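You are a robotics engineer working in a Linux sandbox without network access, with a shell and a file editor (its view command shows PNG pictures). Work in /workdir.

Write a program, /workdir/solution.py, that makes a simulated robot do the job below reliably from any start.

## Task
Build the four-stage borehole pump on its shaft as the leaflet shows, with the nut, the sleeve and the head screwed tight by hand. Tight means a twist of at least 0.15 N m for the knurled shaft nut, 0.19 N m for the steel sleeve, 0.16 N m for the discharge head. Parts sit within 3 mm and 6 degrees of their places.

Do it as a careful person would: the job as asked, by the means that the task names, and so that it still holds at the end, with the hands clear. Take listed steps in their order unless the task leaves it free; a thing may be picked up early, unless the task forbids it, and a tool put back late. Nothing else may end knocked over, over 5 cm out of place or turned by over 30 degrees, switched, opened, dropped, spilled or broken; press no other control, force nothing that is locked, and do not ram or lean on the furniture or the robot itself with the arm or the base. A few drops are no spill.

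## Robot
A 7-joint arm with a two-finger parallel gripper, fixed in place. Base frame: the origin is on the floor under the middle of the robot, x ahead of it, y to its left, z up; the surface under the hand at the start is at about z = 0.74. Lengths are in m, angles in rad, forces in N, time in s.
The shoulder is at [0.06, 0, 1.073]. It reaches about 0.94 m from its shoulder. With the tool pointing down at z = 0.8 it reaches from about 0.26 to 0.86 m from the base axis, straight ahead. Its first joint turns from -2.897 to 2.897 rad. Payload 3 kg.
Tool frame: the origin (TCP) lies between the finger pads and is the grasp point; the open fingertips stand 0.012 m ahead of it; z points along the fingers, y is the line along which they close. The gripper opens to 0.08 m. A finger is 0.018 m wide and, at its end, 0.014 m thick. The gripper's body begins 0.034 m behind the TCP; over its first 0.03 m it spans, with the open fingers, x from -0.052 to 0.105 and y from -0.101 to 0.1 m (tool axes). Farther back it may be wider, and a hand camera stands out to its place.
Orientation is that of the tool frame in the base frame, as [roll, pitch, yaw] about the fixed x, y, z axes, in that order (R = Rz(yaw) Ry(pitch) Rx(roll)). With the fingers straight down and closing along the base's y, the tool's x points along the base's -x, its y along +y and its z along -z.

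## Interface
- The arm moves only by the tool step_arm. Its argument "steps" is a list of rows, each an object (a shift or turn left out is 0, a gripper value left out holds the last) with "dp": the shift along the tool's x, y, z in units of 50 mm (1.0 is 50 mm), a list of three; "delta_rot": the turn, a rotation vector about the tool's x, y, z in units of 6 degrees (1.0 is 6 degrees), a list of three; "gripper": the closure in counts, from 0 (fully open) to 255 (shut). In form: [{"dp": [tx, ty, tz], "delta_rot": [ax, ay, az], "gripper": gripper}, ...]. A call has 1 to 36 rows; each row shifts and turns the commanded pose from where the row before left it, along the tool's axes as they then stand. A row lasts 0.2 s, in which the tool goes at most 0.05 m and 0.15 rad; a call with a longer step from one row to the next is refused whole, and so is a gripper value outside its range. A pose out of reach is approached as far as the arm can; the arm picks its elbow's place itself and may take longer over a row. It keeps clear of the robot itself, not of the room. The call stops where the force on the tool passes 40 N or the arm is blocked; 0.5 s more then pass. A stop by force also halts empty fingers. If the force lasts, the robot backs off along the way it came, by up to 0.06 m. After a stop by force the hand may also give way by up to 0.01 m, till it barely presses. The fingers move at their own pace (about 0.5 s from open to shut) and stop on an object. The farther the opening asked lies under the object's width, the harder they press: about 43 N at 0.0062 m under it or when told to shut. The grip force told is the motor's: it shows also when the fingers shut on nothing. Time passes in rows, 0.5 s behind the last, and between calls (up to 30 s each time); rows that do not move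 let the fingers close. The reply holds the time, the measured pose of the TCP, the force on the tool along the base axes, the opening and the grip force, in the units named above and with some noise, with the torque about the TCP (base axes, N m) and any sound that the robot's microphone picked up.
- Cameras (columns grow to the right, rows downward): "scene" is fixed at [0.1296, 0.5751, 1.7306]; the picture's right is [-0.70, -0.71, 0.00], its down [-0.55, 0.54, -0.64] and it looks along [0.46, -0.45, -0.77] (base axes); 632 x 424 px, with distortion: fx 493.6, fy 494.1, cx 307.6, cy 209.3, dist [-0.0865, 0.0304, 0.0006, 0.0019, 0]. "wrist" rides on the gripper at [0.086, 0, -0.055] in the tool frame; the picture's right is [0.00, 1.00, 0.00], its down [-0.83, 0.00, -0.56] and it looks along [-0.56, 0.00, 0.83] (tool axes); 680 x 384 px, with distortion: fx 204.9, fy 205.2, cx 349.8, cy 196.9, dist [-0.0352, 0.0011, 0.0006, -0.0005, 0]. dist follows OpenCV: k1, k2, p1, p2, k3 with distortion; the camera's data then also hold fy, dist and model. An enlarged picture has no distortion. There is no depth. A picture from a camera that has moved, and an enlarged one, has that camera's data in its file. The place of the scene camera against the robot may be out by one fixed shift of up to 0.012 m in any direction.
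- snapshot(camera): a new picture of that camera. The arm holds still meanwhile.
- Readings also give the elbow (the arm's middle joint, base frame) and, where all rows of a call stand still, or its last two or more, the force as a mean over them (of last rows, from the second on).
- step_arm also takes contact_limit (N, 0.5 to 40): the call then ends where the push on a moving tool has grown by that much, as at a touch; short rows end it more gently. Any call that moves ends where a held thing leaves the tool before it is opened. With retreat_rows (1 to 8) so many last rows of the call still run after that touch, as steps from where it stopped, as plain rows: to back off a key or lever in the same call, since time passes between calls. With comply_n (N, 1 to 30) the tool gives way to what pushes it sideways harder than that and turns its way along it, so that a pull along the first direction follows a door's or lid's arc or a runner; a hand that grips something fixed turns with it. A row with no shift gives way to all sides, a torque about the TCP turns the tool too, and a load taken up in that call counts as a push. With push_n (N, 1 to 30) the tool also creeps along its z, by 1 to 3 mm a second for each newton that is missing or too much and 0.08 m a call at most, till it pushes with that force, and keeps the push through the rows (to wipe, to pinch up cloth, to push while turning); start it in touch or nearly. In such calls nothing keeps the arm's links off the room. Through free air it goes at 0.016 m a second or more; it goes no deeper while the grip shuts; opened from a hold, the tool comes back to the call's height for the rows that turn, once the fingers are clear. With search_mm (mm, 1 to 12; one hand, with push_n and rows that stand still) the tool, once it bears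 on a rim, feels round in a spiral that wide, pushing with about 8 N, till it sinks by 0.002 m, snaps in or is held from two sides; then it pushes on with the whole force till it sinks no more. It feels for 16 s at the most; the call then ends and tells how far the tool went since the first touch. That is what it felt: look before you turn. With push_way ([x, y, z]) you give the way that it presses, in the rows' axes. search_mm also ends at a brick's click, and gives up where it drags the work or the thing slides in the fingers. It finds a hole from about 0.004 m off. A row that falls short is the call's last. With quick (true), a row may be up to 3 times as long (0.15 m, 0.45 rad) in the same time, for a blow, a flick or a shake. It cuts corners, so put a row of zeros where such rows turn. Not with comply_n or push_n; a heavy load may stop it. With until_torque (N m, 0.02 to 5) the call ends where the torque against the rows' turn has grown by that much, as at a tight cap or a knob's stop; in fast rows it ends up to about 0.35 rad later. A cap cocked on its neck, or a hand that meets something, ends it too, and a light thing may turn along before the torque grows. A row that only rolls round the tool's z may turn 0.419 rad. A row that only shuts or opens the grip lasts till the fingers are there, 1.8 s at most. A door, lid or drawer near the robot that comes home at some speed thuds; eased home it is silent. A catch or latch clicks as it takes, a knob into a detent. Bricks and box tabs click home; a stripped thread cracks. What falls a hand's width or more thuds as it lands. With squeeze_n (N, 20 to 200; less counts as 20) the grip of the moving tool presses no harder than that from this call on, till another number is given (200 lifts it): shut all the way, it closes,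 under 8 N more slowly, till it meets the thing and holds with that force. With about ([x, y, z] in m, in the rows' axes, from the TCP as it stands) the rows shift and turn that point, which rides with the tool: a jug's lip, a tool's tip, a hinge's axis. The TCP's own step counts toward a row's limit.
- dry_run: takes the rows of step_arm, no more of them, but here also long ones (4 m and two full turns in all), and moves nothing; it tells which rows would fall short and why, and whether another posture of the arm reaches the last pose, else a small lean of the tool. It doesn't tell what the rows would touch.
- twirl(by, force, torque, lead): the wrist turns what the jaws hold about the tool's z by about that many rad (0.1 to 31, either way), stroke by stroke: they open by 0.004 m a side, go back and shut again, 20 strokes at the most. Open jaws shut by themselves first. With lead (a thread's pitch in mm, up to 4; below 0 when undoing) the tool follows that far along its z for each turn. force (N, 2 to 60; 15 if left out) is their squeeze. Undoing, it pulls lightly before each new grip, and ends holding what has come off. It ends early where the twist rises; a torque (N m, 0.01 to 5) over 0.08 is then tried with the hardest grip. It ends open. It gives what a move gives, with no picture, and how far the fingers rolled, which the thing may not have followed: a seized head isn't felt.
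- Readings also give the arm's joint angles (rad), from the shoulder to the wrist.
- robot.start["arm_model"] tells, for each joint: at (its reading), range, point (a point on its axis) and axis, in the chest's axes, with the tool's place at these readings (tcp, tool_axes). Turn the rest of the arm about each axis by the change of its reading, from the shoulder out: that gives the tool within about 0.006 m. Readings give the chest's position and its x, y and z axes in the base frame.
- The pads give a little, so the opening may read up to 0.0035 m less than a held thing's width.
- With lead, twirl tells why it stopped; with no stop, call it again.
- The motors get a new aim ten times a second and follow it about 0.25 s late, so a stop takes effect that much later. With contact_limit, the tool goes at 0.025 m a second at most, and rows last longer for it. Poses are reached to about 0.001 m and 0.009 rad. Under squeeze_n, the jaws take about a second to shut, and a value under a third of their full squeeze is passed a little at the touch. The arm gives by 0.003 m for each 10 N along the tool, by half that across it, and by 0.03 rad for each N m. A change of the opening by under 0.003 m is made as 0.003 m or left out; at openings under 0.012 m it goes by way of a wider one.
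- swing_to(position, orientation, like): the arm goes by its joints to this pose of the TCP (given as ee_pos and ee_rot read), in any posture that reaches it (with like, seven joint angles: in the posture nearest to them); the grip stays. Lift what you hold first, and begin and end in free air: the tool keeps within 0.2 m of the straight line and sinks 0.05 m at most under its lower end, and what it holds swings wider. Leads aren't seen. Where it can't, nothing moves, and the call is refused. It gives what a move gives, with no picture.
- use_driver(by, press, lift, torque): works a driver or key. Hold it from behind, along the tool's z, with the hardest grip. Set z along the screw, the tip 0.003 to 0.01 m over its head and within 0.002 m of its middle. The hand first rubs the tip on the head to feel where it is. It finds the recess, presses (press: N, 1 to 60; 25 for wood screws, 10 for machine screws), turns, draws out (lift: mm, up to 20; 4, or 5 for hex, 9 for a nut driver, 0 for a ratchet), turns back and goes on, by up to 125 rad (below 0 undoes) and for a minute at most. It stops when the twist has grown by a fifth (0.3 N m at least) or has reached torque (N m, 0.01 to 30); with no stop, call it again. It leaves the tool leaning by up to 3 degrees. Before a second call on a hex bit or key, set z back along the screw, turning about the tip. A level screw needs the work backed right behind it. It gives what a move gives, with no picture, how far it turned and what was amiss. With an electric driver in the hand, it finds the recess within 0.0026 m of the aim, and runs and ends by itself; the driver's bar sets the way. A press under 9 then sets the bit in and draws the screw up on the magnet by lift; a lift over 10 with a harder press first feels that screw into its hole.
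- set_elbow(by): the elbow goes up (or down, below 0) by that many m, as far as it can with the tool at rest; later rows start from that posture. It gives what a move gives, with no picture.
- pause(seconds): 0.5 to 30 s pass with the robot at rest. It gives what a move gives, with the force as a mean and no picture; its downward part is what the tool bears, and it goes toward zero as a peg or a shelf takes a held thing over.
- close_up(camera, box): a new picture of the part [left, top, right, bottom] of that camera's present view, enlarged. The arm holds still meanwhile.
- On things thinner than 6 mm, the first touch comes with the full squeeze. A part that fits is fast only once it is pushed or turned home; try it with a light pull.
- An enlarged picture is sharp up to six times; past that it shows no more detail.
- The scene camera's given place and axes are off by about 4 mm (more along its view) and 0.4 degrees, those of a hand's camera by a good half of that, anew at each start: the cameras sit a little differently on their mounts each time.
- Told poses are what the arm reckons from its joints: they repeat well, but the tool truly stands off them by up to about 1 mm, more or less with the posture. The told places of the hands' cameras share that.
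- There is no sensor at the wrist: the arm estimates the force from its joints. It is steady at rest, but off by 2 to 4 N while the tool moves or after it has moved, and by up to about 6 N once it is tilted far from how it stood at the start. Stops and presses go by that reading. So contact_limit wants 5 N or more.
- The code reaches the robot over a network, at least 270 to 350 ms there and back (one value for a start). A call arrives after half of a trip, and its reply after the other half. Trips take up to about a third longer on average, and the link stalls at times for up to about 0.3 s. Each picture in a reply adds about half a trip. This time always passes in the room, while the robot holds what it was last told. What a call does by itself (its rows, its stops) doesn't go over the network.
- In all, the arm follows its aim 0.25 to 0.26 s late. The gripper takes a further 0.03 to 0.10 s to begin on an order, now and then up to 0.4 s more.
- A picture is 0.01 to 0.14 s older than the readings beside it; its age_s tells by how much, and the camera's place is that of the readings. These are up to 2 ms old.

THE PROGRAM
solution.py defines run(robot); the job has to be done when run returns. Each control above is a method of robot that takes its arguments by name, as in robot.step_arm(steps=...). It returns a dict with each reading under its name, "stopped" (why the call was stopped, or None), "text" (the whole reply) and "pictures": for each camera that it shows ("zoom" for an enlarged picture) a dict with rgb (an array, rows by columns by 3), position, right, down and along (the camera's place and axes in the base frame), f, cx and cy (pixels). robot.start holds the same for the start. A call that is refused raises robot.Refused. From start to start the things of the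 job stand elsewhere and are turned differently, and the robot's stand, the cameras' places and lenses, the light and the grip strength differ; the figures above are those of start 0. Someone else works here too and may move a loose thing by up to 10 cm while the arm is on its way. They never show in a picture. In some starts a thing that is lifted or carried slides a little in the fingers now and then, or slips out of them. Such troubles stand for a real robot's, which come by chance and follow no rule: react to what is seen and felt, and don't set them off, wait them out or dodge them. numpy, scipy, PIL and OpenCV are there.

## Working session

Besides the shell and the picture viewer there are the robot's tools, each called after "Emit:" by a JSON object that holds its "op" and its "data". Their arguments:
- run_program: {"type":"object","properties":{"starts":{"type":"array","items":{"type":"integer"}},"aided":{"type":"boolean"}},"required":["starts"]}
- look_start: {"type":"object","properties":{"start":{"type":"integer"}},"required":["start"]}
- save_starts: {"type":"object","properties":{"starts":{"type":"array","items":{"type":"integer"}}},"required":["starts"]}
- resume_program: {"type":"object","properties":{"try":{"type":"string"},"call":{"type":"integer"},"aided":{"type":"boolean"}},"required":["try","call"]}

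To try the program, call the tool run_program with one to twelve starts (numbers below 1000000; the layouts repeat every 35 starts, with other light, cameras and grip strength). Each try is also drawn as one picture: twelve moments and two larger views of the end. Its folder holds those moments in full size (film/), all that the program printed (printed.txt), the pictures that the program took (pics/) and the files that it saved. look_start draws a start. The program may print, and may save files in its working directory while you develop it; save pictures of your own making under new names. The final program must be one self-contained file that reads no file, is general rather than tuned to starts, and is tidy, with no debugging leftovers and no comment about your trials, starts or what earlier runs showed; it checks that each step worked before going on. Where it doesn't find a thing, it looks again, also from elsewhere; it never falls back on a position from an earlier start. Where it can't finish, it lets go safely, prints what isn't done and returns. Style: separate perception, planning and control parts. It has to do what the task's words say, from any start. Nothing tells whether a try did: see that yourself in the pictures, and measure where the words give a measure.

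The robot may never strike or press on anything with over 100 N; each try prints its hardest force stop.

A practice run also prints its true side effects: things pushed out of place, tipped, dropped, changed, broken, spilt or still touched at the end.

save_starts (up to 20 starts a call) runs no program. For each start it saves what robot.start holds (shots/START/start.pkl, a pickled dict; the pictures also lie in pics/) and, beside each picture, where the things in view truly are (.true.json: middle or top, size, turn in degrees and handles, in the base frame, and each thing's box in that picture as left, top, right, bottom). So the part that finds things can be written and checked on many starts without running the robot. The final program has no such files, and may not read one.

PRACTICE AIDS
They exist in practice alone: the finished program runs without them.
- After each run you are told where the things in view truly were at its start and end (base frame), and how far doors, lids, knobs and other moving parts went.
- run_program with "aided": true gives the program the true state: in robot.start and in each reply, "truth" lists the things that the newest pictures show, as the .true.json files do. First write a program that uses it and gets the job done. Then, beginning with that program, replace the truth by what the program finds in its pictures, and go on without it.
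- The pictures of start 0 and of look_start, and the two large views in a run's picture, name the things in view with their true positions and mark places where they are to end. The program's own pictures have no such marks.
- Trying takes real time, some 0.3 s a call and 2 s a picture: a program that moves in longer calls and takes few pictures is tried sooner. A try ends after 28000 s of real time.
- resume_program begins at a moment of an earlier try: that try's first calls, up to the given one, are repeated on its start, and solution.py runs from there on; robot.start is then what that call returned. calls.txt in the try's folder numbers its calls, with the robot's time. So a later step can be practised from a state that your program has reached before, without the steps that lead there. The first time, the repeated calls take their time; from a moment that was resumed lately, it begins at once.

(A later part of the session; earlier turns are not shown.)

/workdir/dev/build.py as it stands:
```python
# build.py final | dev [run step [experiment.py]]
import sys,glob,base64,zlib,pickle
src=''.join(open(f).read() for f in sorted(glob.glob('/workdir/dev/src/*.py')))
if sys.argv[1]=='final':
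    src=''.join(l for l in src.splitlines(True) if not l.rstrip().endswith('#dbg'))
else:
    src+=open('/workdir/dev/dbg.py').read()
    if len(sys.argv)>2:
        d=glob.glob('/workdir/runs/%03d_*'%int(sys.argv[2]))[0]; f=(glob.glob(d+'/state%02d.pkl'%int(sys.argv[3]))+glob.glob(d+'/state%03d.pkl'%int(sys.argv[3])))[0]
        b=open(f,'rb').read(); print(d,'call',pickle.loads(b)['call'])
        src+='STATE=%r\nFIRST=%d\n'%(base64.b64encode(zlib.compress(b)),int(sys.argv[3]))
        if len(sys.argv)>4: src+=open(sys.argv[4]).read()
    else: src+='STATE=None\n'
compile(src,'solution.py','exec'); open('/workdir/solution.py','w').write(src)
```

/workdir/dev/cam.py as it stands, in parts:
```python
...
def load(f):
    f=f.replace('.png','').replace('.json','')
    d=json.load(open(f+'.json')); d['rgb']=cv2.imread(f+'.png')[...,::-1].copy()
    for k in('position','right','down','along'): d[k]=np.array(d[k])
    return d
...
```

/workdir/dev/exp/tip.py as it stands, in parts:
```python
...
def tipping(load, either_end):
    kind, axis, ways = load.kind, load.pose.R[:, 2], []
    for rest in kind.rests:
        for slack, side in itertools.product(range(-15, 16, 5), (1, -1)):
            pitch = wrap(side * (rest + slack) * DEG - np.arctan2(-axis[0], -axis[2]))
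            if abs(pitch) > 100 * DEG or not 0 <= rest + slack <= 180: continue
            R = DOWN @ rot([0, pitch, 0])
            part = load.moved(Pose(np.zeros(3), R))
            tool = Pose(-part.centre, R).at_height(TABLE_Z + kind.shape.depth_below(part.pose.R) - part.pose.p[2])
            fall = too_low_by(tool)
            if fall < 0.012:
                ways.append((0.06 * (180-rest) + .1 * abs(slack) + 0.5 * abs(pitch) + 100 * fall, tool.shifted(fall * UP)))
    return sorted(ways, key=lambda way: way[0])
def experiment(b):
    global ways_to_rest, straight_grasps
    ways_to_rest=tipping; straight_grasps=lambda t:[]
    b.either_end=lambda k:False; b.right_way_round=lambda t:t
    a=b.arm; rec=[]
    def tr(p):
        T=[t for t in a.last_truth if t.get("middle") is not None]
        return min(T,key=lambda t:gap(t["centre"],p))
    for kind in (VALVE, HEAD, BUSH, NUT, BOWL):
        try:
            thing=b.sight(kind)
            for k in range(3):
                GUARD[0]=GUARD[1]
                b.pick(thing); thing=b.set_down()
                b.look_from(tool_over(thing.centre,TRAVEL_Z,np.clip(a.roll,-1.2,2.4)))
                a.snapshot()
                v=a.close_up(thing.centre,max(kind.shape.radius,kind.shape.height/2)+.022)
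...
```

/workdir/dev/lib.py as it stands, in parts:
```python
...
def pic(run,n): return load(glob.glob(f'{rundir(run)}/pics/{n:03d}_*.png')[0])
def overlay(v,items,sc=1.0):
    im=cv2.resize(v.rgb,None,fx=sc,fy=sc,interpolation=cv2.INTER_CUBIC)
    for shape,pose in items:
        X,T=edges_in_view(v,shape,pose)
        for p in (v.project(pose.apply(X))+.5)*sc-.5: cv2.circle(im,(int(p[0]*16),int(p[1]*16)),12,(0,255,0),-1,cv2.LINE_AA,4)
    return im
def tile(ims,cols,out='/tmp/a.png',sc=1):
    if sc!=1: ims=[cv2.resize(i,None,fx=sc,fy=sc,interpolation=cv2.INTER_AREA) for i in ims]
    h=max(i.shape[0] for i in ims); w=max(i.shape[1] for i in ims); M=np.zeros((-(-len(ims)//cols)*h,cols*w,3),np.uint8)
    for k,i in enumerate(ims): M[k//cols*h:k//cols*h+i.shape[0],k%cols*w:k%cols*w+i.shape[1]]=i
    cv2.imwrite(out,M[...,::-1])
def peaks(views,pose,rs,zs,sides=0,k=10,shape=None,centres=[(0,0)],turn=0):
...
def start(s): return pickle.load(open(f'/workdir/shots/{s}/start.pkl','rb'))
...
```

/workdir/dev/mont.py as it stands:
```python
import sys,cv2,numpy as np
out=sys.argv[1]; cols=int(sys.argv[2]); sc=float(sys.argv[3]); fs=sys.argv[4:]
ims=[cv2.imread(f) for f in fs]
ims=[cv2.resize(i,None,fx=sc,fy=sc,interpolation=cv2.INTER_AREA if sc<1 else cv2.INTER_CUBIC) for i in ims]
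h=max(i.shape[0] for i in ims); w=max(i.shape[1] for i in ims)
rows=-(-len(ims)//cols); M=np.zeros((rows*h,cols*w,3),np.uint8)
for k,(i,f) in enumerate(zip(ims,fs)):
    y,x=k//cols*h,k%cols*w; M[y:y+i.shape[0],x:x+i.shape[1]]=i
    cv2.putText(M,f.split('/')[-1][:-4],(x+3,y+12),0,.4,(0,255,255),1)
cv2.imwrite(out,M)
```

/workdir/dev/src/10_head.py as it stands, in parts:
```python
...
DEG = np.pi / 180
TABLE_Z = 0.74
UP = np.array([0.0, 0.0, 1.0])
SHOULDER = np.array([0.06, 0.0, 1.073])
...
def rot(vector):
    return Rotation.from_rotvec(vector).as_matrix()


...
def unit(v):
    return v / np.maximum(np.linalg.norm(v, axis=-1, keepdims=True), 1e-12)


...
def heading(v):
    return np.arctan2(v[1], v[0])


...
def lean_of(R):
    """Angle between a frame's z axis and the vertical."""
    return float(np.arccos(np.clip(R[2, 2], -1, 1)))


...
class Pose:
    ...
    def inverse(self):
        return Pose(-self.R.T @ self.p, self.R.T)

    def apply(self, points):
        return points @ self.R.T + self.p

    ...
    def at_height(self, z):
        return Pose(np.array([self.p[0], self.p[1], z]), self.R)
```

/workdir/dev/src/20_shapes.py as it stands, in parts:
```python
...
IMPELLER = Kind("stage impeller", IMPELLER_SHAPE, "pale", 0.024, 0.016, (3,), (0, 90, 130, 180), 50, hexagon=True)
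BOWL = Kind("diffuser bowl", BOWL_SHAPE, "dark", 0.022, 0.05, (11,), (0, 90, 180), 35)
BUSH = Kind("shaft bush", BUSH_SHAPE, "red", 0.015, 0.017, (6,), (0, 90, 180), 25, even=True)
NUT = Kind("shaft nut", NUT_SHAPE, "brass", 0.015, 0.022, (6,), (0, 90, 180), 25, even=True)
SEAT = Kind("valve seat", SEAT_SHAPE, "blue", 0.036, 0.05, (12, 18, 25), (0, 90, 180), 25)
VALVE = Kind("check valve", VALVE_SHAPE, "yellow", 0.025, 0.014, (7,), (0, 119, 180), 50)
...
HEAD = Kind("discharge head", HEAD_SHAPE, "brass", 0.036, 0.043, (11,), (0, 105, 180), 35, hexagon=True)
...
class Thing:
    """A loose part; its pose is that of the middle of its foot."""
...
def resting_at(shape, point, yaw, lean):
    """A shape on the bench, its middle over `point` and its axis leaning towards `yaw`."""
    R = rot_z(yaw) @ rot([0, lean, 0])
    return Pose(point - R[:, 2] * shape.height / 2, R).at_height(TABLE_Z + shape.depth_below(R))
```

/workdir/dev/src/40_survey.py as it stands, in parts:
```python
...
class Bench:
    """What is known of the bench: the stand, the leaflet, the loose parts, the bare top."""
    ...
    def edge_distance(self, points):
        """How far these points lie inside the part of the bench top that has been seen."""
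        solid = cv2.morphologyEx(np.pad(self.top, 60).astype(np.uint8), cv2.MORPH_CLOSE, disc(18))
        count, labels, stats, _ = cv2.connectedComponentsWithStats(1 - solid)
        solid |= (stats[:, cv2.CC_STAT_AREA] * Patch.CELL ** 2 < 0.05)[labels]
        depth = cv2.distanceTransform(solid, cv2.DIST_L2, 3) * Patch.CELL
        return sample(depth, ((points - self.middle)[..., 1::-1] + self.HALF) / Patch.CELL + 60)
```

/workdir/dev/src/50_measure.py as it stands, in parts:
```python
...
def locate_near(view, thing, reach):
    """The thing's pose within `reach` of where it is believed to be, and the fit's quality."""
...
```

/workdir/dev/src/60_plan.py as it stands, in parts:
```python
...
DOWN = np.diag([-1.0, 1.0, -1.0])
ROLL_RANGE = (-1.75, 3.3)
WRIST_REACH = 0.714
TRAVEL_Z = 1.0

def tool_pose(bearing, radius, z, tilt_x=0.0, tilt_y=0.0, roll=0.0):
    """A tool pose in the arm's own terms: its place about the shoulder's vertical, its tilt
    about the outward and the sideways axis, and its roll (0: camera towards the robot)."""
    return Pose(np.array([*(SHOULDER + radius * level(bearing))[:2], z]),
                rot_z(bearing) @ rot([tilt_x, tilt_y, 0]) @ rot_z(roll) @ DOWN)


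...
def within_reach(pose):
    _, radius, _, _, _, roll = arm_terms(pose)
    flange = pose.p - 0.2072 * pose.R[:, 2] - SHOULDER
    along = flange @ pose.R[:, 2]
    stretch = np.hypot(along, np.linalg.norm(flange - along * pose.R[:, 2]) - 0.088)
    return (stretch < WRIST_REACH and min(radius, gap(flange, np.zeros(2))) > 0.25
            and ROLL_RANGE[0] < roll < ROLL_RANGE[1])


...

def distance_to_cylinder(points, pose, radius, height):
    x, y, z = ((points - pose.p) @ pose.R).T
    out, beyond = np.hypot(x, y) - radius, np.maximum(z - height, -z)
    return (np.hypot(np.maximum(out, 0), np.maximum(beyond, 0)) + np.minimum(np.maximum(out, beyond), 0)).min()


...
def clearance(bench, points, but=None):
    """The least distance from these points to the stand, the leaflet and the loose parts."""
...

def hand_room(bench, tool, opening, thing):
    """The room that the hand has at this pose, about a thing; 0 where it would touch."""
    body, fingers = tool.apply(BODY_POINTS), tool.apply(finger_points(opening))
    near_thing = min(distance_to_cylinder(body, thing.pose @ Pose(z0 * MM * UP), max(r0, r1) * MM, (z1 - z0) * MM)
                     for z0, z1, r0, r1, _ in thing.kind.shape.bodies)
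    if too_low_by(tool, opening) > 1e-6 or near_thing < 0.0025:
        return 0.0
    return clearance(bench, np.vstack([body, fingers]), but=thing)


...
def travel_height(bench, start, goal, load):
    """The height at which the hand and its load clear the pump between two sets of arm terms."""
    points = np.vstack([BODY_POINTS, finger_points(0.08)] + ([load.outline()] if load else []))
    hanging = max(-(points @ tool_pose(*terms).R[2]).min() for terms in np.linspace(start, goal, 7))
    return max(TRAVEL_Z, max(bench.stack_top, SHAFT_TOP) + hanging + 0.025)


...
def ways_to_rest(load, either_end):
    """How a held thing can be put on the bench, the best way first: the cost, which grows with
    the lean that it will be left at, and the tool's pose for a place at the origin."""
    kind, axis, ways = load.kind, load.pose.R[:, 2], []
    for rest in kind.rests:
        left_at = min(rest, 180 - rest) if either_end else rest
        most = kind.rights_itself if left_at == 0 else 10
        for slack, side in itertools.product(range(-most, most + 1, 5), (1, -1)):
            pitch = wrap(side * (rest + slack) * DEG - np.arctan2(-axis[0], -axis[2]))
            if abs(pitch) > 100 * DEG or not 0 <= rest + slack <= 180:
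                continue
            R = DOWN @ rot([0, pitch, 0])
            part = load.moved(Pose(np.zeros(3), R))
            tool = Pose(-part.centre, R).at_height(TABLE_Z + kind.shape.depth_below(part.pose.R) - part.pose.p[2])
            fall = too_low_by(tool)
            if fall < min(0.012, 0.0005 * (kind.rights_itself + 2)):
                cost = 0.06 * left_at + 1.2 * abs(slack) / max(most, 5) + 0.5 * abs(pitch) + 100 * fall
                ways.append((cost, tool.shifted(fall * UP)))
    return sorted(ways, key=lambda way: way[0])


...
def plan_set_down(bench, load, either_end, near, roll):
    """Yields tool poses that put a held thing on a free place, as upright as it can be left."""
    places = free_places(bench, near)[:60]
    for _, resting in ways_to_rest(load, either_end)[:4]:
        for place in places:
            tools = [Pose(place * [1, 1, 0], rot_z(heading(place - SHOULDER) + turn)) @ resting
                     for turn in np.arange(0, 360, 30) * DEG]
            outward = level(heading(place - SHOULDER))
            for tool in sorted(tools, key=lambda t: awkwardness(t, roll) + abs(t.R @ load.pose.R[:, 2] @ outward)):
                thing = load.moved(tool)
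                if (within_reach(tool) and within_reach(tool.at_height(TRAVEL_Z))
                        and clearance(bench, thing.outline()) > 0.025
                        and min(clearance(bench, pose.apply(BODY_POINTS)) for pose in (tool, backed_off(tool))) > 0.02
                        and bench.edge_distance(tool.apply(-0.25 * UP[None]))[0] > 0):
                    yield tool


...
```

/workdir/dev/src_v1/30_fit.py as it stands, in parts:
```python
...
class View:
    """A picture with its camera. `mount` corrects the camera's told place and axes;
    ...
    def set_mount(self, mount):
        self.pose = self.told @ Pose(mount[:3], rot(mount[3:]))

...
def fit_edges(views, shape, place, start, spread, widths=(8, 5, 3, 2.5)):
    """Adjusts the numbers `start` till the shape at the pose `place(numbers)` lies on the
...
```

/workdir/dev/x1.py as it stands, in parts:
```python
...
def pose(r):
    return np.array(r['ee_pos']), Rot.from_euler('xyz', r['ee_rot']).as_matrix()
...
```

```bash
cd /workdir; grep -v "settle\|   feel" runs/024_start0/printed.txt | cut -c1-230 | head -150;  ls runs/024_start0/pics | grep png | tr '\n' ' '
```

```text
[33 58 p2]   look check valve [0.7731 0.3275 0.74  ] [4.02 1.5 ] 0 0.94
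[34 58 p2]   grasp [0.4305 0.7847 0.765  0.     0.     0.1017] False 0.032 12.8
[37 63 p3]   hover [ 0.0018 -0.3902] 0.96
[39 69 p3]    grip 0.0124 25.8
[40 69 p3]   set down [ 0.6385  0.5451  0.7646  0.      0.003  -0.0004] 0
[44 77 p4]   in hand [ 0.7892  1.0266 -0.1804] [-0.   1.9 -0. ] 0.88
[51 86 p7] RESULT check valve 0 [0.4966 0.3256 0.752 ] 0.0 0.9216467727500245 {'name': 'check valve', 'centre': [0.498, 0.326, 0.752], 'size': [0.032, 0.032, 0.024], 'yaw': 116.0, 'tilt': 0, 'foot_top_z': [0.74, 0.764]}
[52 86 p7]   grasp [ 0.641   0.5454  0.765   0.      0.     -0.0446] False 0.032 12.8
[54 90 p8]   hover [ 0.4193 -0.1521] 0.97
[56 96 p8]    grip 0.0124 28.6
[57 96 p8]   set down [ 0.6384  0.5445  0.7644  0.      0.002  -0.0003] 0
[59 98 p9]   in hand [0.7537 0.7268 0.1548] [-0.01  2.02 -0.  ] 0.88
[66 106 p12] RESULT check valve 0 [0.4972 0.3256 0.752 ] 0.0 0.9110620623288962 {'name': 'check valve', 'centre': [0.498, 0.326, 0.752], 'size': [0.032, 0.032, 0.024], 'yaw': 116.0, 'tilt': 0, 'foot_top_z': [0.74, 0.764]}
[67 106 p12]   grasp [ 0.6406  0.5453  0.765   0.      0.     -0.1009] False 0.032 12.8
[69 111 p13]   hover [ 0.2482 -0.0517] 0.96
[71 117 p13]    grip 0.0127 26.6
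[72 117 p13]   set down [ 0.6384  0.5453  0.7651 -0.     -0.002  -0.0003] 0
[74 119 p14]   in hand [0.8777 0.5728 0.4524] [-0.02  1.91 -0.  ] 0.88
[81 127 p17] RESULT check valve 0 [0.4973 0.3247 0.752 ] 0.0 0.9192575843360693 {'name': 'check valve', 'centre': [0.499, 0.326, 0.752], 'size': [0.032, 0.032, 0.024], 'yaw': 122.0, 'tilt': 0, 'foot_top_z': [0.74, 0.764]}
[83 133 p18]   look discharge head [ 0.7319 -0.0454  0.74  ] [2.17 2.65] 0 0.93
[84 133 p18]   grasp [-0.0675  0.6734  0.7785 -0.0494 -0.6964 -0.0708] False 0.061 8.4
[87 140 p19]   hover [-0.3322 -0.7652] 0.95
[89 146 p19]    grip 0.0421 26.2
[90 146 p19]    dry [-0.7068  0.5871  0.7679 -0.5086  0.9155  0.5071] would fall short: row 24 (row 24: the arm is stretched; short by 0.012 m and 0.0 rad; another posture of the arm reaches the last pose)
[91 146 p19]   set down [-0.7584  0.5621  0.7679 -0.508   0.9159  0.5064] 100
[95 156 p20]   in hand [0.13 0.34 2.26] [ 0.001  -1.1997  0.0489] 0.87
[103 168 p23] RESULT discharge head 105 [ 0.4477 -0.3809  0.7662] -14.3 0.918368469917244 {'name': 'discharge head', 'centre': [0.452, -0.381, 0.766], 'size': [0.056, 0.056, 0.038], 'yaw': 54.0, 'tilt': 105, 'foot_top_z': [0.723, 
[104 168 p23]   grasp [-0.7785  0.5368  0.7683  0.2662 -0.4509  0.5333] False 0.076 2.7
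[107 175 p24]   hover [-0.8302 -0.6602] 1.0
[109 181 p24]    grip 0.0556 25.9
[110 181 p24]   set down [-0.78  0.54  0.77 -0.79 -0.    1.57] 180
[114 190 p25]   in hand [-6.73  0.8   2.7 ] [ 0.01  3.18 -0.27] 1.0
[115 190 p25]   set down [-0.78  0.55  0.77 -0.73 -0.    1.58] 180
[117 193 p26]   in hand [-2.39 -0.14  3.73] [ 0.03 -1.91  0.75] 0.96
[125 204 p29] RESULT discharge head 180 [ 0.4495 -0.3827  0.7592] 38.8 1.0 {'name': 'discharge head', 'centre': [0.45, -0.384, 0.759], 'size': [0.056, 0.056, 0.038], 'yaw': 79.0, 'tilt': 180, 'foot_top_z': [0.74, 0.778]}
[127 212 p30]   look shaft bush [0.5418 0.1786 0.74  ] [ 0.1434 -1.0177] 0 1.0
[128 212 p30]   grasp [ 0.3549  0.5138  0.7566 -0.8126  0.3181  1.1977] False 0.035 10.2
[131 218 p31]   hover [ 0.5575 -0.7314] 1.0
[133 223 p31]    grip 0.0159 24.0
[134 223 p31]   set down [ 0.4472  0.5139  0.7584 -0.4562 -0.2522 -1.0657] 80
[138 234 p32]   in hand [ 0.76 -1.49 -0.76] [ 0.0125 -0.5273  0.    ] 1.0
[145 250 p32]    swung [ 0.45 -0.09 -0.02  2.15 -0.01  1.09  1.09]
[149 252 p35] RESULT shaft bush 90 [0.5312 0.2147 0.7484] 144.57 0.5011527052902269 {'name': 'shaft bush', 'centre': [0.512, 0.227, 0.746], 'size': [0.017, 0.017, 0.012], 'yaw': -147.0, 'tilt': 180, 'foot_top_z': [0.74, 0.752]}
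[150 252 p36] 1.0
[152 258 p37]   look shaft nut [0.7334 0.1649 0.74  ] [ 0.6019 -0.964 ] 0 0.98
[153 258 p37]   grasp [ 0.24  0.69  0.76 -0.03  0.35  3.23] False 0.04 11.4
[156 270 p38]   hover [0.6747 0.2402] 0.92
[158 275 p38]    grip 0.0211 28.9
[159 275 p38]   set down [ 0.8621  0.5754  0.762  -0.8243  0.4921  1.0326] 75
[161 281 p38]    ! stopped in row 10: the held thing left the tool; the commanded pose is thud [0.5995 0.3334 0.9994] [0.4 0.8 1.2] 0.0
[161 281 p38] TROUBLE the shaft nut slipped in the fingers
[164 286 p39]   look diffuser bowl [ 0.6839 -0.1686  0.74  ] [-1.71  1.48] 0 0.82
[165 286 p39]   grasp [-0.26  0.65  0.76 -0.51 -0.12 -1.35] False 0.068 8.8
[168 297 p40]   hover [-0.5417 -0.8221] 0.91
[170 302 p40]    grip 0.0491 25.5
[171 302 p40]   set down [-0.1841  0.601   0.7677 -0.8965  0.5365  1.0316] 90
[174 313 p40]    ! stopped in row 7: the force on the tool passed its limit at 40 N (the  None [ 0.6512 -0.1101  0.8246] [-1.4 -0.9  2.1] 0.0491
[174 313 p40]    short [-0.1841  0.6014  0.8246 -0.89    0.542   1.0288] [-0.1841  0.601   0.7927 -0.8965  0.5365  1.0316] [0.143, 0.974, -0.143, 1.33, -0.574, 1.649, -0.627]
[174 313 p40] TROUBLE the arm did not get where it was sent
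[176 314 p40]   set down [-0.1841  0.601   0.7677 -0.8965  0.5365  1.0316] 90
[177 316 p40]    ! stopped in row 3: the arm was blocked (forearm on something outside);  None [ 0.6548 -0.1096  0.8225] [-0.3 -1.3  2.2] 0.0491
[177 316 p40]    short [-0.1822  0.6048  0.8225 -0.8822  0.5318  1.0178] [-0.1841  0.601   0.7927 -0.8965  0.5365  1.0316] [0.141, 0.979, -0.143, 1.321, -0.572, 1.639, -0.616]
[177 316 p40] the arm did not get where it was sent
END [177, 316.5, 40]                                                                                                                                                                                                                  
039_wrist.png 040_wrist.png 043_zoom.png 048_zoom.png 057_zoom.png 064_wrist.png 065_zoom.png 066_wrist.png 069_zoom.png 076_zoom.png 082_wrist.png 083_zoom.png 085_wrist.png 088_zoom.png 094_zoom.png 100_wrist.png 101_zoom.png 103_wrist.png 105_zoom.png 110_zoom.png 120_zoom.png 127_wrist.png 128_zoom.png 129_wrist.png 134_zoom.png 142_zoom.png 145_zoom.png 152_wrist.png 153_zoom.png 154_wrist.png 157_zoom.png 161_zoom.png 169_zoom.png 180_wrist.png 181_zoom.png 182_wrist.png 183_zoom.png 185_zoom.png 190_zoom.png 199_zoom.png 203_zoom.png 
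```

```bash
cd /workdir/runs/024_start0/pics && python3 /workdir/dev/mont.py /tmp/a.png 3 0.7 128_zoom.png 134_zoom.png 142_zoom.png 153_zoom.png 181_zoom.png 183_zoom.png; cd /workdir; cat > /tmp/u2.py <<'E'
exec(open('/workdir/dev/lib.py').read())
st=start(0); m=st['arm_model']; print(m)
E
python3 /tmp/u2.py | cut -c1-1500
```

```text
{'at': [-0.10699, -0.35465, -0.49061, 2.08864, -0.16703, 1.37375, -0.53861], 'range': [[-2.86234, 2.86234], [-1.72788, 1.72788], [-2.86234, 2.86234], [0.10472, 3.03687], [-2.86234, 2.86234], [-0.57596, 3.12414], [-3.64774, 2.07694]], 'point': [[0.06, 0.0, 0.0], [0.06, 0.0, 0.0], [-0.0491, 0.0117, 0.2963], [0.0146, -0.0342, 0.3216], [0.3446, -0.2471, 0.3253], [0.3446, -0.2471, 0.3253], [0.42, -0.292, 0.2181]], 'axis': [[0.0, 0.0, 1.0], [0.1068, 0.9943, 0.0], [-0.3453, 0.0371, 0.9378], [0.5335, 0.8298, 0.1636], [0.8418, -0.5021, -0.198], [0.5124, 0.8588, 0.0006], [-0.0017, 0.0017, -1.0]], 'slides': [False, False, False, False, False, False, False], 'tcp': [0.4198, -0.2919, 0.1181], 'tool_axes': [[-1.0, -0.0006, 0.0017], [-0.0006, 1.0, 0.0017], [-0.0017, 0.0017, -1.0]]}
```

View /tmp/a.png

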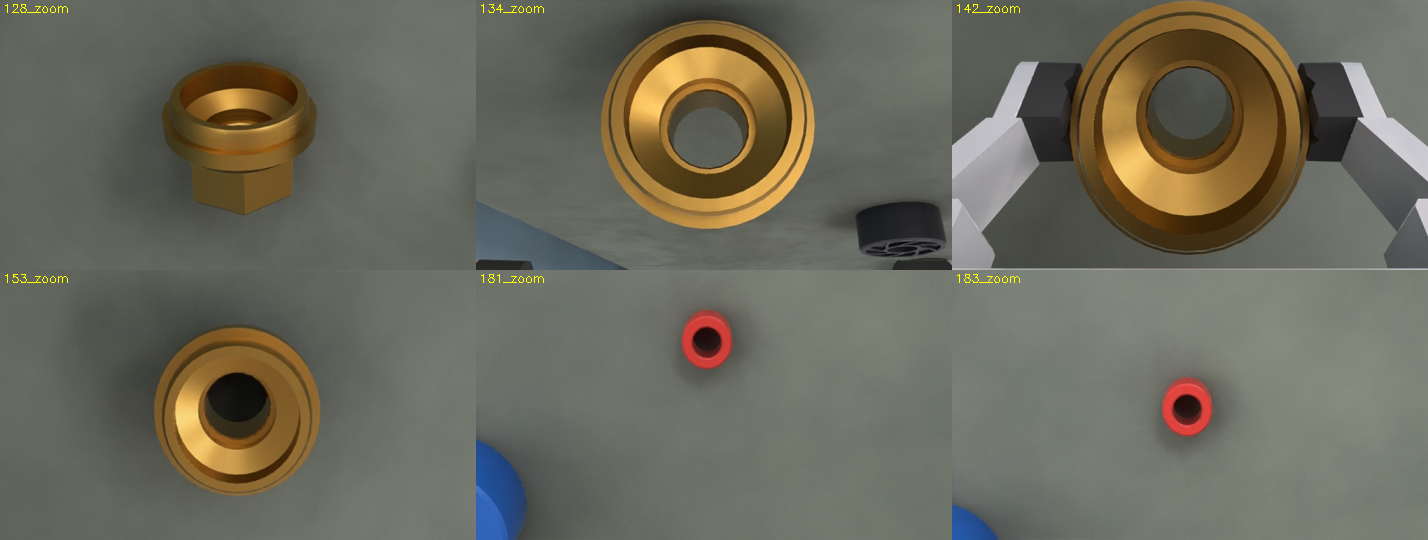

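```bash
cd /workdir && python3 - <<'E'
f='dev/src/60_plan.py'; s=open(f).read()
s=s.replace('''def distance_to_cylinder(''','''def forearm_points(tool):
    """Middles of balls of LINK_RADIUS that cover the wrist's joints and the forearm, elbow up."""
    along = tool.R[:, 2]
    flange, elbow = tool.p - FLANGE * along, SHOULDER + UPPER_ARM * UP
    for _ in range(3):
        wrist = flange + WRIST_OFFSET * unit(np.cross(np.cross(along, elbow - flange), along))
        span = np.linalg.norm(wrist - SHOULDER)
        ahead = (wrist - SHOULDER) / span
        out = min((span ** 2 + UPPER_ARM ** 2 - FOREARM ** 2) / (2 * span), UPPER_ARM)
        elbow = SHOULDER + out * ahead + np.sqrt(UPPER_ARM ** 2 - out ** 2) * unit(UP - ahead[2] * ahead)
    back, side = unit(elbow - wrist), unit(np.cross(along, elbow - wrist))
    return np.array([wrist + a * back + b * side for a in (0, 0.05, 0.1, 0.16, 0.22) for b in (-0.08, -0.03, 0.03, 0.08)])


def distance_to_cylinder(''')
s=s.replace("WRIST_REACH = 0.714\n","UPPER_ARM, FOREARM, WRIST_OFFSET, FLANGE, LINK_RADIUS = 0.3266, 0.3928, 0.088, 0.2072, 0.056\nWRIST_REACH = 0.714\n")
s=s.replace("flange = pose.p - 0.2072 *","flange = pose.p - FLANGE *").replace("pose.R[:, 2]) - 0.088)","pose.R[:, 2]) - WRIST_OFFSET)")
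s=s.replace('''def hand_room(bench''','''def arm_room(bench, tool):
    """The room that the wrist and the forearm have with the tool at this pose."""
    points = forearm_points(tool)
    return min(clearance(bench, points), points[:, 2].min() - TABLE_Z) - LINK_RADIUS


def hand_room(bench''')
s=s.replace("    return clearance(bench, np.vstack([body, fingers]), but=thing)","    return min(clearance(bench, np.vstack([body, fingers]), but=thing), arm_room(bench, tool) - 0.03 * lean_of(DOWN @ tool.R))")
s=s.replace('''    hanging = max(-(points @ tool_pose(*terms).R[2]).min() for terms in np.linspace(start, goal, 7))
''','''    tools = [tool_pose(*terms).at_height(TRAVEL_Z) for terms in np.linspace(start, goal, 7)]
    hanging = TRAVEL_Z - min(min(t.apply(points)[:, 2].min(), forearm_points(t)[:, 2].min() - LINK_RADIUS) for t in tools)
''')
s=s.replace('''                        and bench.edge_distance(tool''','''                        and arm_room(bench, tool) > 0.03
                        and bench.edge_distance(tool''')
open(f,'w').write(s)
f='dev/exp/tip.py'; s=open(f).read()
s=s.replace("(VALVE, HEAD, BUSH, NUT, BOWL)","(VALVE, NUT, BUSH, BOWL)").replace("if fall < 0.012:","if fall < (0.04 if kind is VALVE else .012):").replace("100 * fall","(30 if kind is VALVE else 100) * fall")
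open(f,'w').write(s)
E
cat > /tmp/u3.py <<'E'
exec(open('/workdir/dev/lib.py').read())
d=pickle.load(open('/workdir/runs/014_start0/state00.pkl','rb'))
B=Bench(Pose(*d['stand']),Pose(*d['leaflet']))
t=tool_pose(-0.1841,0.6014,0.8246,-0.89,0.542,1.0288); P=forearm_points(t)
print(arm_room(B,t)); print([round(clearance(B,p[None])-LINK_RADIUS,3) for p in P])
m=start(0)['arm_model']; t=Pose(np.array(m['tcp'])+[0,0,1.073],np.array(m['tool_axes']).T); print(forearm_points(t)[:4].mean(0)-[0,0,1.073])
E
python3 /tmp/u3.py; python3 dev/build.py dev 14 0 dev/exp/tip.py
```

```text
-0.0150927330263734
[np.float64(0.132), np.float64(0.083), np.float64(0.026), np.float64(-0.015), np.float64(0.139), np.float64(0.092), np.float64(0.041), np.float64(0.008), np.float64(0.157), np.float64(0.115), np.float64(0.072), np.float64(0.047), np.float64(0.19), np.float64(0.154), np.float64(0.12), np.float64(0.102), np.float64(0.231), np.float64(0.201), np.float64(0.173), np.float64(0.16)]
[ 0.3518 -0.2368  0.3255]
/workdir/runs/014_start0 call 30
```

Emit:
{"op": "resume_program", "data": {"try": "014_start0", "call": 30, "aided": true}}

```text
start 0: the program ran to its end; ended at 256 s after 110 calls; force stops 0; side effects: bh bowl on the floor; picture: runs/025_start0/film.png
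truly, at the start (base frame, m): stage impeller middle [0.402, 0.199, 0.751], turned 1.0 degrees; diffuser bowl middle [0.645, -0.311, 0.751], turned 102.0 degrees; stage impeller middle [0.703, 0.239, 0.751], turned -90.0 degrees; diffuser bowl middle [0.811, -0.159, 0.751], turned -10.0 degrees; stage impeller middle [0.553, -0.101, 0.751], turned -120.0 degrees; diffuser bowl middle [0.815, -0.275, 0.751], turned 4.0 degrees; stage impeller middle [0.788, 0.467, 0.751], turned 145.0 degrees; diffuser bowl middle [0.685, -0.169, 0.751], turned 63.0 degrees; shaft bush middle [0.543, 0.178, 0.746], turned 46.0 degrees; valve seat middle [0.501, 0.114, 0.758], turned 88.0 degrees; check valve middle [0.774, 0.327, 0.752], turned 113.0 degrees; knurled shaft nut middle [0.735, 0.165, 0.746], turned -165.0 degrees; steel sleeve middle [0.54, -0.221, 0.768], turned 14.0 degrees; discharge head middle [0.733, -0.046, 0.759], turned 142.0 degrees
truly, at the end (base frame, m): 
  0.76  0.17  0.5   2.82] False 0.068 9.0
[134 242 p29]   hover [-0.0832  0.1821] 0.89
[135 246 p29]    feel [ 0.3183 -0.3931 -0.9   ] [-0.1  0.6  0.5]
[136 247 p29]    grip 0.0491 28.1
[137 247 p29]   set down [-0.7139  0.5789  0.7678 -0.5144  0.9106  0.5142] 90
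[139 255 p29]    ! stopped in row 17: the held thing left the tool; the commanded pose is thud, thud [ 0.558  -0.3311  0.9999] [-1.  -0.1  0.1] 0.0092
[139 255 p29] TROUBLE the diffuser bowl slipped in the fingers
END [140, 256.2, 29]
```

```bash
cd /workdir; grep -v "settle\|   feel" runs/025_start0/printed.txt | cut -c1-230 | head -150;  ls runs/025_start0/pics | grep png | tr '\n' ' '
```

```text
[33 58 p2]   look check valve [0.773  0.3275 0.74  ] [3.93 1.49] 0 0.95
[34 58 p2]   grasp [ 0.4305  0.7846  0.7687 -0.25   -0.5574 -0.4216] False 0.032 9.4
[37 64 p3]   hover [ 0.5752 -0.8638] 0.85
[39 70 p3]    grip 0.0127 28.2
[40 70 p3]   set down [ 0.67  0.55  0.78 -1.2   0.04  1.54] 104
[44 81 p4]   in hand [-5.87  0.09  5.56] [-0.02  4.83 -0.  ] 0.7
[45 81 p4]   set down [ 0.67  0.55  0.79 -1.2   0.04  1.54] 109
[47 83 p5]   in hand [ 6.15 -0.9  -5.16] [-0.05 -4.58  0.  ] 0.72
[55 95 p8] RESULT check valve 119 [0.4966 0.3275 0.752 ] 126.76 0.31769954017112256 {'name': 'check valve', 'centre': [0.474, 0.358, 0.752], 'size': [0.032, 0.032, 0.024], 'yaw': -156.0, 'tilt': 119, 'foot_top_z': [0.728, 0.776]}
[56 95 p8]   grasp [ 0.71  0.55  0.76  0.19 -0.01  1.51] False 0.05 2.6
[59 102 p9]   hover [-0.5872 -0.438 ] 0.41
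[59 102 p9] TROUBLE the check valve is no longer where it was
[62 109 p10]   look shaft nut [0.7334 0.1643 0.74  ] [ 0.67 -1.56] 0 0.98
[63 109 p10]   grasp [ 0.24  0.69  0.76 -0.01  0.35  3.16] False 0.04 11.1
[66 117 p11]   hover [0.3516 0.2783] 0.94
[68 123 p11]    grip 0.0211 28.8
[69 123 p11]   set down [ 0.5337  0.5552  0.762   0.0004  0.96   -0.0004] 75
[73 134 p12]   in hand [0.46 0.51 1.42] [ 0.0127 -1.0587 -0.    ] 0.85
[81 146 p15] RESULT shaft nut 90 [0.5278 0.2763 0.7507] 30.87 0.875 {'name': 'knurled shaft nut', 'centre': [0.532, 0.279, 0.751], 'size': [0.022, 0.022, 0.012], 'yaw': -59.0, 'tilt': 90, 'foot_top_z': [0.74, 0.762]}
[82 146 p15]   grasp [ 0.535   0.547   0.7567 -0.0146 -0.4361 -0.0334] False 0.039 5.3
[85 153 p16]   hover [0.6701 0.2264] 0.86
[87 158 p16]    grip 0.0211 28.5
[88 158 p16]   set down [ 0.5341  0.551   0.7566  0.0007  0.867  -0.0008] 165
[92 167 p17]   in hand [-0.41  1.01  2.12] [-0.0104 -0.3511  0.    ] 0.92
[100 178 p20] RESULT shaft nut 180 [0.5276 0.2778 0.746 ] 29.12 0.9404761904761905 {'centre': array([0.5276, 0.2778, 0.746 ])}
[102 182 p21]   look shaft bush [0.5421 0.1785 0.74  ] [ 0.3895 -1.0464] 0 1.0
[103 182 p21]   grasp [ 0.35  0.51  0.76 -0.82 -0.31  1.93] False 0.035 10.6
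[106 191 p22]   hover [ 0.3209 -0.6727] 1.0
[108 196 p22]    grip 0.0159 25.1
[109 196 p22]   set down [-0.01  0.42  0.76  0.53  0.01  1.6 ] 80
[113 206 p23]   in hand [-0.3237  0.5357 -0.1983] [ 0.0005 -0.6005  0.    ] 0.99
[120 221 p23]    swung [ 0.01 -0.3  -0.    2.37 -0.    1.07 -1.62]
[124 223 p26] RESULT shaft bush 90 [0.4793 0.005  0.7484] -89.43 0.5385138931924478 {'centre': array([0.4793, 0.005 , 0.7484])}
[125 223 p26]   grasp [0.01 0.42 0.75 0.   0.   1.57] False 0.035 7.7
[127 228 p27]   hover [-4.97 -5.66] 0.08
[127 228 p27] TROUBLE the shaft bush is no longer where it was
[130 234 p28]   look diffuser bowl [ 0.6839 -0.1689  0.74  ] [-1.73  1.16] 0 0.84
[131 234 p28]   grasp [-0.26  0.65  0.76  0.17  0.5   2.82] False 0.068 9.0
[134 242 p29]   hover [-0.0832  0.1821] 0.89
[136 247 p29]    grip 0.0491 28.1
[137 247 p29]   set down [-0.7139  0.5789  0.7678 -0.5144  0.9106  0.5142] 90
[139 255 p29]    ! stopped in row 17: the held thing left the tool; the commanded pose is thud, thud [ 0.558  -0.3311  0.9999] [-1.  -0.1  0.1] 0.0092
[139 255 p29] TROUBLE the diffuser bowl slipped in the fingers
END [140, 256.2, 29]                                                                                                                                                                                                                  
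039_wrist.png 040_wrist.png 043_zoom.png 048_zoom.png 057_zoom.png 060_zoom.png 069_wrist.png 070_zoom.png 071_wrist.png 076_zoom.png 080_zoom.png 085_zoom.png 094_zoom.png 101_wrist.png 102_zoom.png 103_wrist.png 108_zoom.png 117_zoom.png 124_wrist.png 125_zoom.png 126_wrist.png 128_zoom.png 133_zoom.png 141_zoom.png 152_wrist.png 153_zoom.png 154_wrist.png 157_zoom.png 160_zoom.png 165_zoom.png 
```

```bash
cd /workdir/runs/025_start0/pics && python3 /workdir/dev/mont.py /tmp/a.png 3 0.7 057_zoom.png 070_zoom.png 076_zoom.png 102_zoom.png 108_zoom.png 125_zoom.png 153_zoom.png 141_zoom.png 069_wrist.png
```

```text
(no output)
```

View /tmp/a.png

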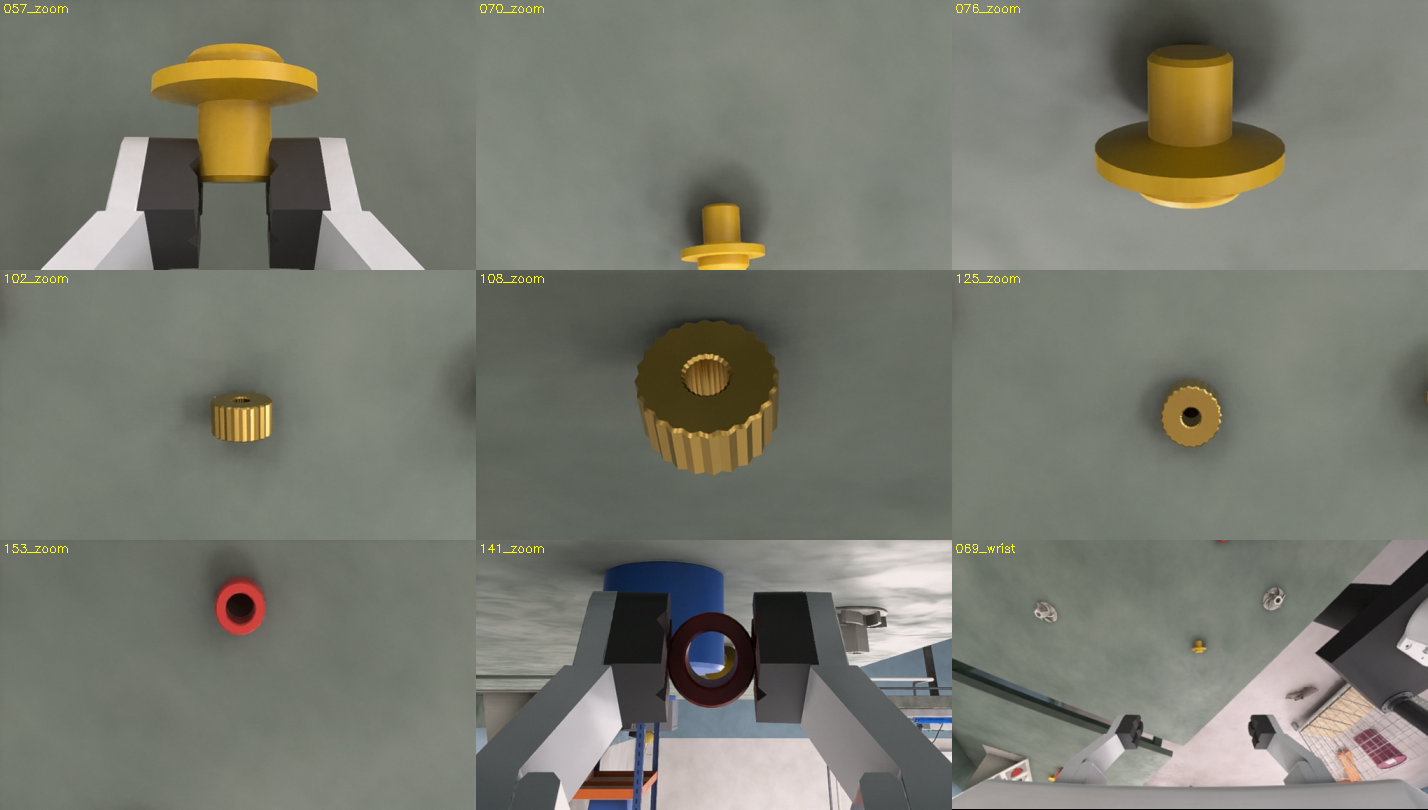

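```bash
cd /workdir && cat > /tmp/u4.py <<'E'
exec(open('/workdir/dev/lib.py').read())
mount=pickle.load(open('/workdir/runs/014_start0/state00.pkl','rb'))['mount']
def V(r,n):
    v=pic(r,n); v=View(v,mount) if isinstance(v,dict) else v; v.set_mount(mount); return v
def fit(views,kind,c,lean,yaws):
    best=[]
    for y in yaws:
        t=Thing(kind,resting_at(kind.shape,np.array(c),y*DEG,lean*DEG))
        best.append(locate_near(views[0],t,.008))
    pose,q=max(best,key=lambda b:b[1]); print(kind.name,lean,round(q,2),heading(pose.R[:,2])/DEG)
    fr=Pose(pose.apply(UP*kind.shape.height/2)); loc=fr.inverse()@pose
    pl=lambda n:fr@Pose(n[:3],rot(n[3:]))@loc
    n=fit_edges(views,kind.shape,pl,np.zeros(6),[.003,.003,.001,.02,.02,.1]); print(n)
    return pl(n)
if __name__=="__main__":
  ims=[]
  for kind,vs,c,lean,yaws,rs,zs in [
  (BOWL,[(23,126),(23,131)],[.49,-.378,.765],90,[-11],(7,27),(-1,23)),
  (SEAT,[(23,186)],[.48,.0,.76],180,[0],(7,27),(-1,38)),
  (SEAT,[(23,157),(23,163)],[.474,-.001,.765],90,[120],(7,27),(-1,38)),
  (HEAD,[(24,128),(24,134)],[.452,-.381,.766],105,[-14],(7,30),(-1,39)),
  (HEAD,[(24,153)],[.45,-.384,.759],180,range(0,60,10),(7,30),(-1,39)),
  (VALVE,[(25,76),(25,70)],[.474,.358,.752],119,range(0,360,20),(3,18),(-1,25)),
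  (IMPELLER,[(23,66),(23,72)],[.495,.326,.76],90,[126],(3,22),(-1,23))]:
    views=[V(*x) for x in vs]; pose=fit(views,kind,c,lean,yaws)
    print(peaks(views,pose,np.arange(*rs,.2),np.arange(*zs,.3),k=12))
    ims+=[overlay(v,[(kind.shape,pose)]) for v in views]
  tile(ims,3,sc=.7)
E
python3 /tmp/u4.py
```

```text
diffuser bowl 90 0.93 -11.617205775041217
[ 0.0006 -0.0001 -0.0013 -0.0018 -0.009   0.0057]
[(21.2, -0.4, 0.27), (24.8, 0.2, 0.25), (21.6, 0.8, 0.25), (8.8, 18.8, 0.23), (8.0, 20.9, 0.2), (23.8, 21.8, 0.15), (25.2, 21.2, 0.15), (19.2, 0.5, 0.15), (16.0, 1.4, 0.15), (18.0, 0.8, 0.14), (13.6, 2.0, 0.14), (17.2, 1.1, 0.14)]
valve seat 180 1.0 20.186125481534997
[ 0.0001 -0.0001 -0.0005 -0.0008 -0.0022  0.0009]
[(21.4, -0.4, 0.51), (25.0, 0.2, 0.34), (10.2, 34.7, 0.3), (25.2, 34.1, 0.22), (25.0, 35.9, 0.21), (23.2, 5.6, 0.21), (19.4, 9.8, 0.21), (23.8, 6.8, 0.21), (24.8, 37.7, 0.2), (19.8, 26.9, 0.2), (25.4, 11.3, 0.19), (21.0, 31.4, 0.19)]
valve seat 90 1.0 119.85788152108016
[-0.0003  0.0006 -0.0022  0.003   0.0017  0.0002]
[(21.6, -0.4, 0.27), (25.0, 0.2, 0.25), (23.2, 37.1, 0.19), (22.4, 37.4, 0.19), (25.0, 35.6, 0.18), (7.2, 4.7, 0.13), (14.6, -1.0, 0.13), (12.2, 3.5, 0.13), (19.4, 1.7, 0.13), (18.4, 2.0, 0.13), (11.4, 3.8, 0.13), (13.4, 3.2, 0.13)]
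discharge head 105 0.92 -14.031596169389935
[-0.     -0.0011 -0.0002 -0.0038 -0.0099 -0.0231]
[(20.8, 0.8, 0.42), (11.6, 18.5, 0.41), (20.8, 9.5, 0.39), (13.4, 13.7, 0.38), (11.2, 17.0, 0.35), (23.8, 0.8, 0.34), (11.8, 12.8, 0.32), (13.2, 17.3, 0.31), (27.8, 7.7, 0.31), (12.2, 9.5, 0.28), (9.6, 11.3, 0.27), (24.0, -1.0, 0.27)]
discharge head 180 1.0 156.24280778371553
[-0.0001 -0.      0.0004  0.0005  0.0032  0.0026]
[(11.2, 19.7, 0.48), (11.6, 18.2, 0.47), (13.0, 11.9, 0.43), (24.0, 1.1, 0.39), (20.8, 8.9, 0.37), (21.0, 1.1, 0.37), (21.6, 11.9, 0.36), (28.0, 7.7, 0.34), (9.0, 29.9, 0.34), (24.2, -0.4, 0.33), (12.2, 14.6, 0.31), (25.0, 2.3, 0.31)]
check valve 119 0.81 -54.01307719252346
[ 0.0001 -0.0001 -0.      0.0065  0.0047  0.0003]
[(15.8, 7.7, 0.37), (3.0, 24.5, 0.28), (6.0, 23.9, 0.27), (15.8, 4.7, 0.26), (7.0, 22.7, 0.26), (7.0, 9.8, 0.26), (8.8, 5.0, 0.23), (10.0, 1.4, 0.23), (3.0, 2.6, 0.23), (4.0, 6.2, 0.23), (4.6, 10.1, 0.22), (3.0, 10.1, 0.22)]
stage impeller 90 0.78 125.99572913286467
[-0.0001 -0.     -0.0006 -0.004  -0.0005 -0.0087]
[(20.0, 1.7, 0.26), (19.8, 0.2, 0.23), (3.4, 0.2, 0.2), (4.4, -0.1, 0.19), (4.6, 6.2, 0.18), (3.4, 6.5, 0.17), (3.0, 5.6, 0.17), (7.4, 21.8, 0.17), (4.4, 1.4, 0.16), (4.6, 4.7, 0.15), (5.4, 4.4, 0.15), (8.0, 7.4, 0.14)]
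```

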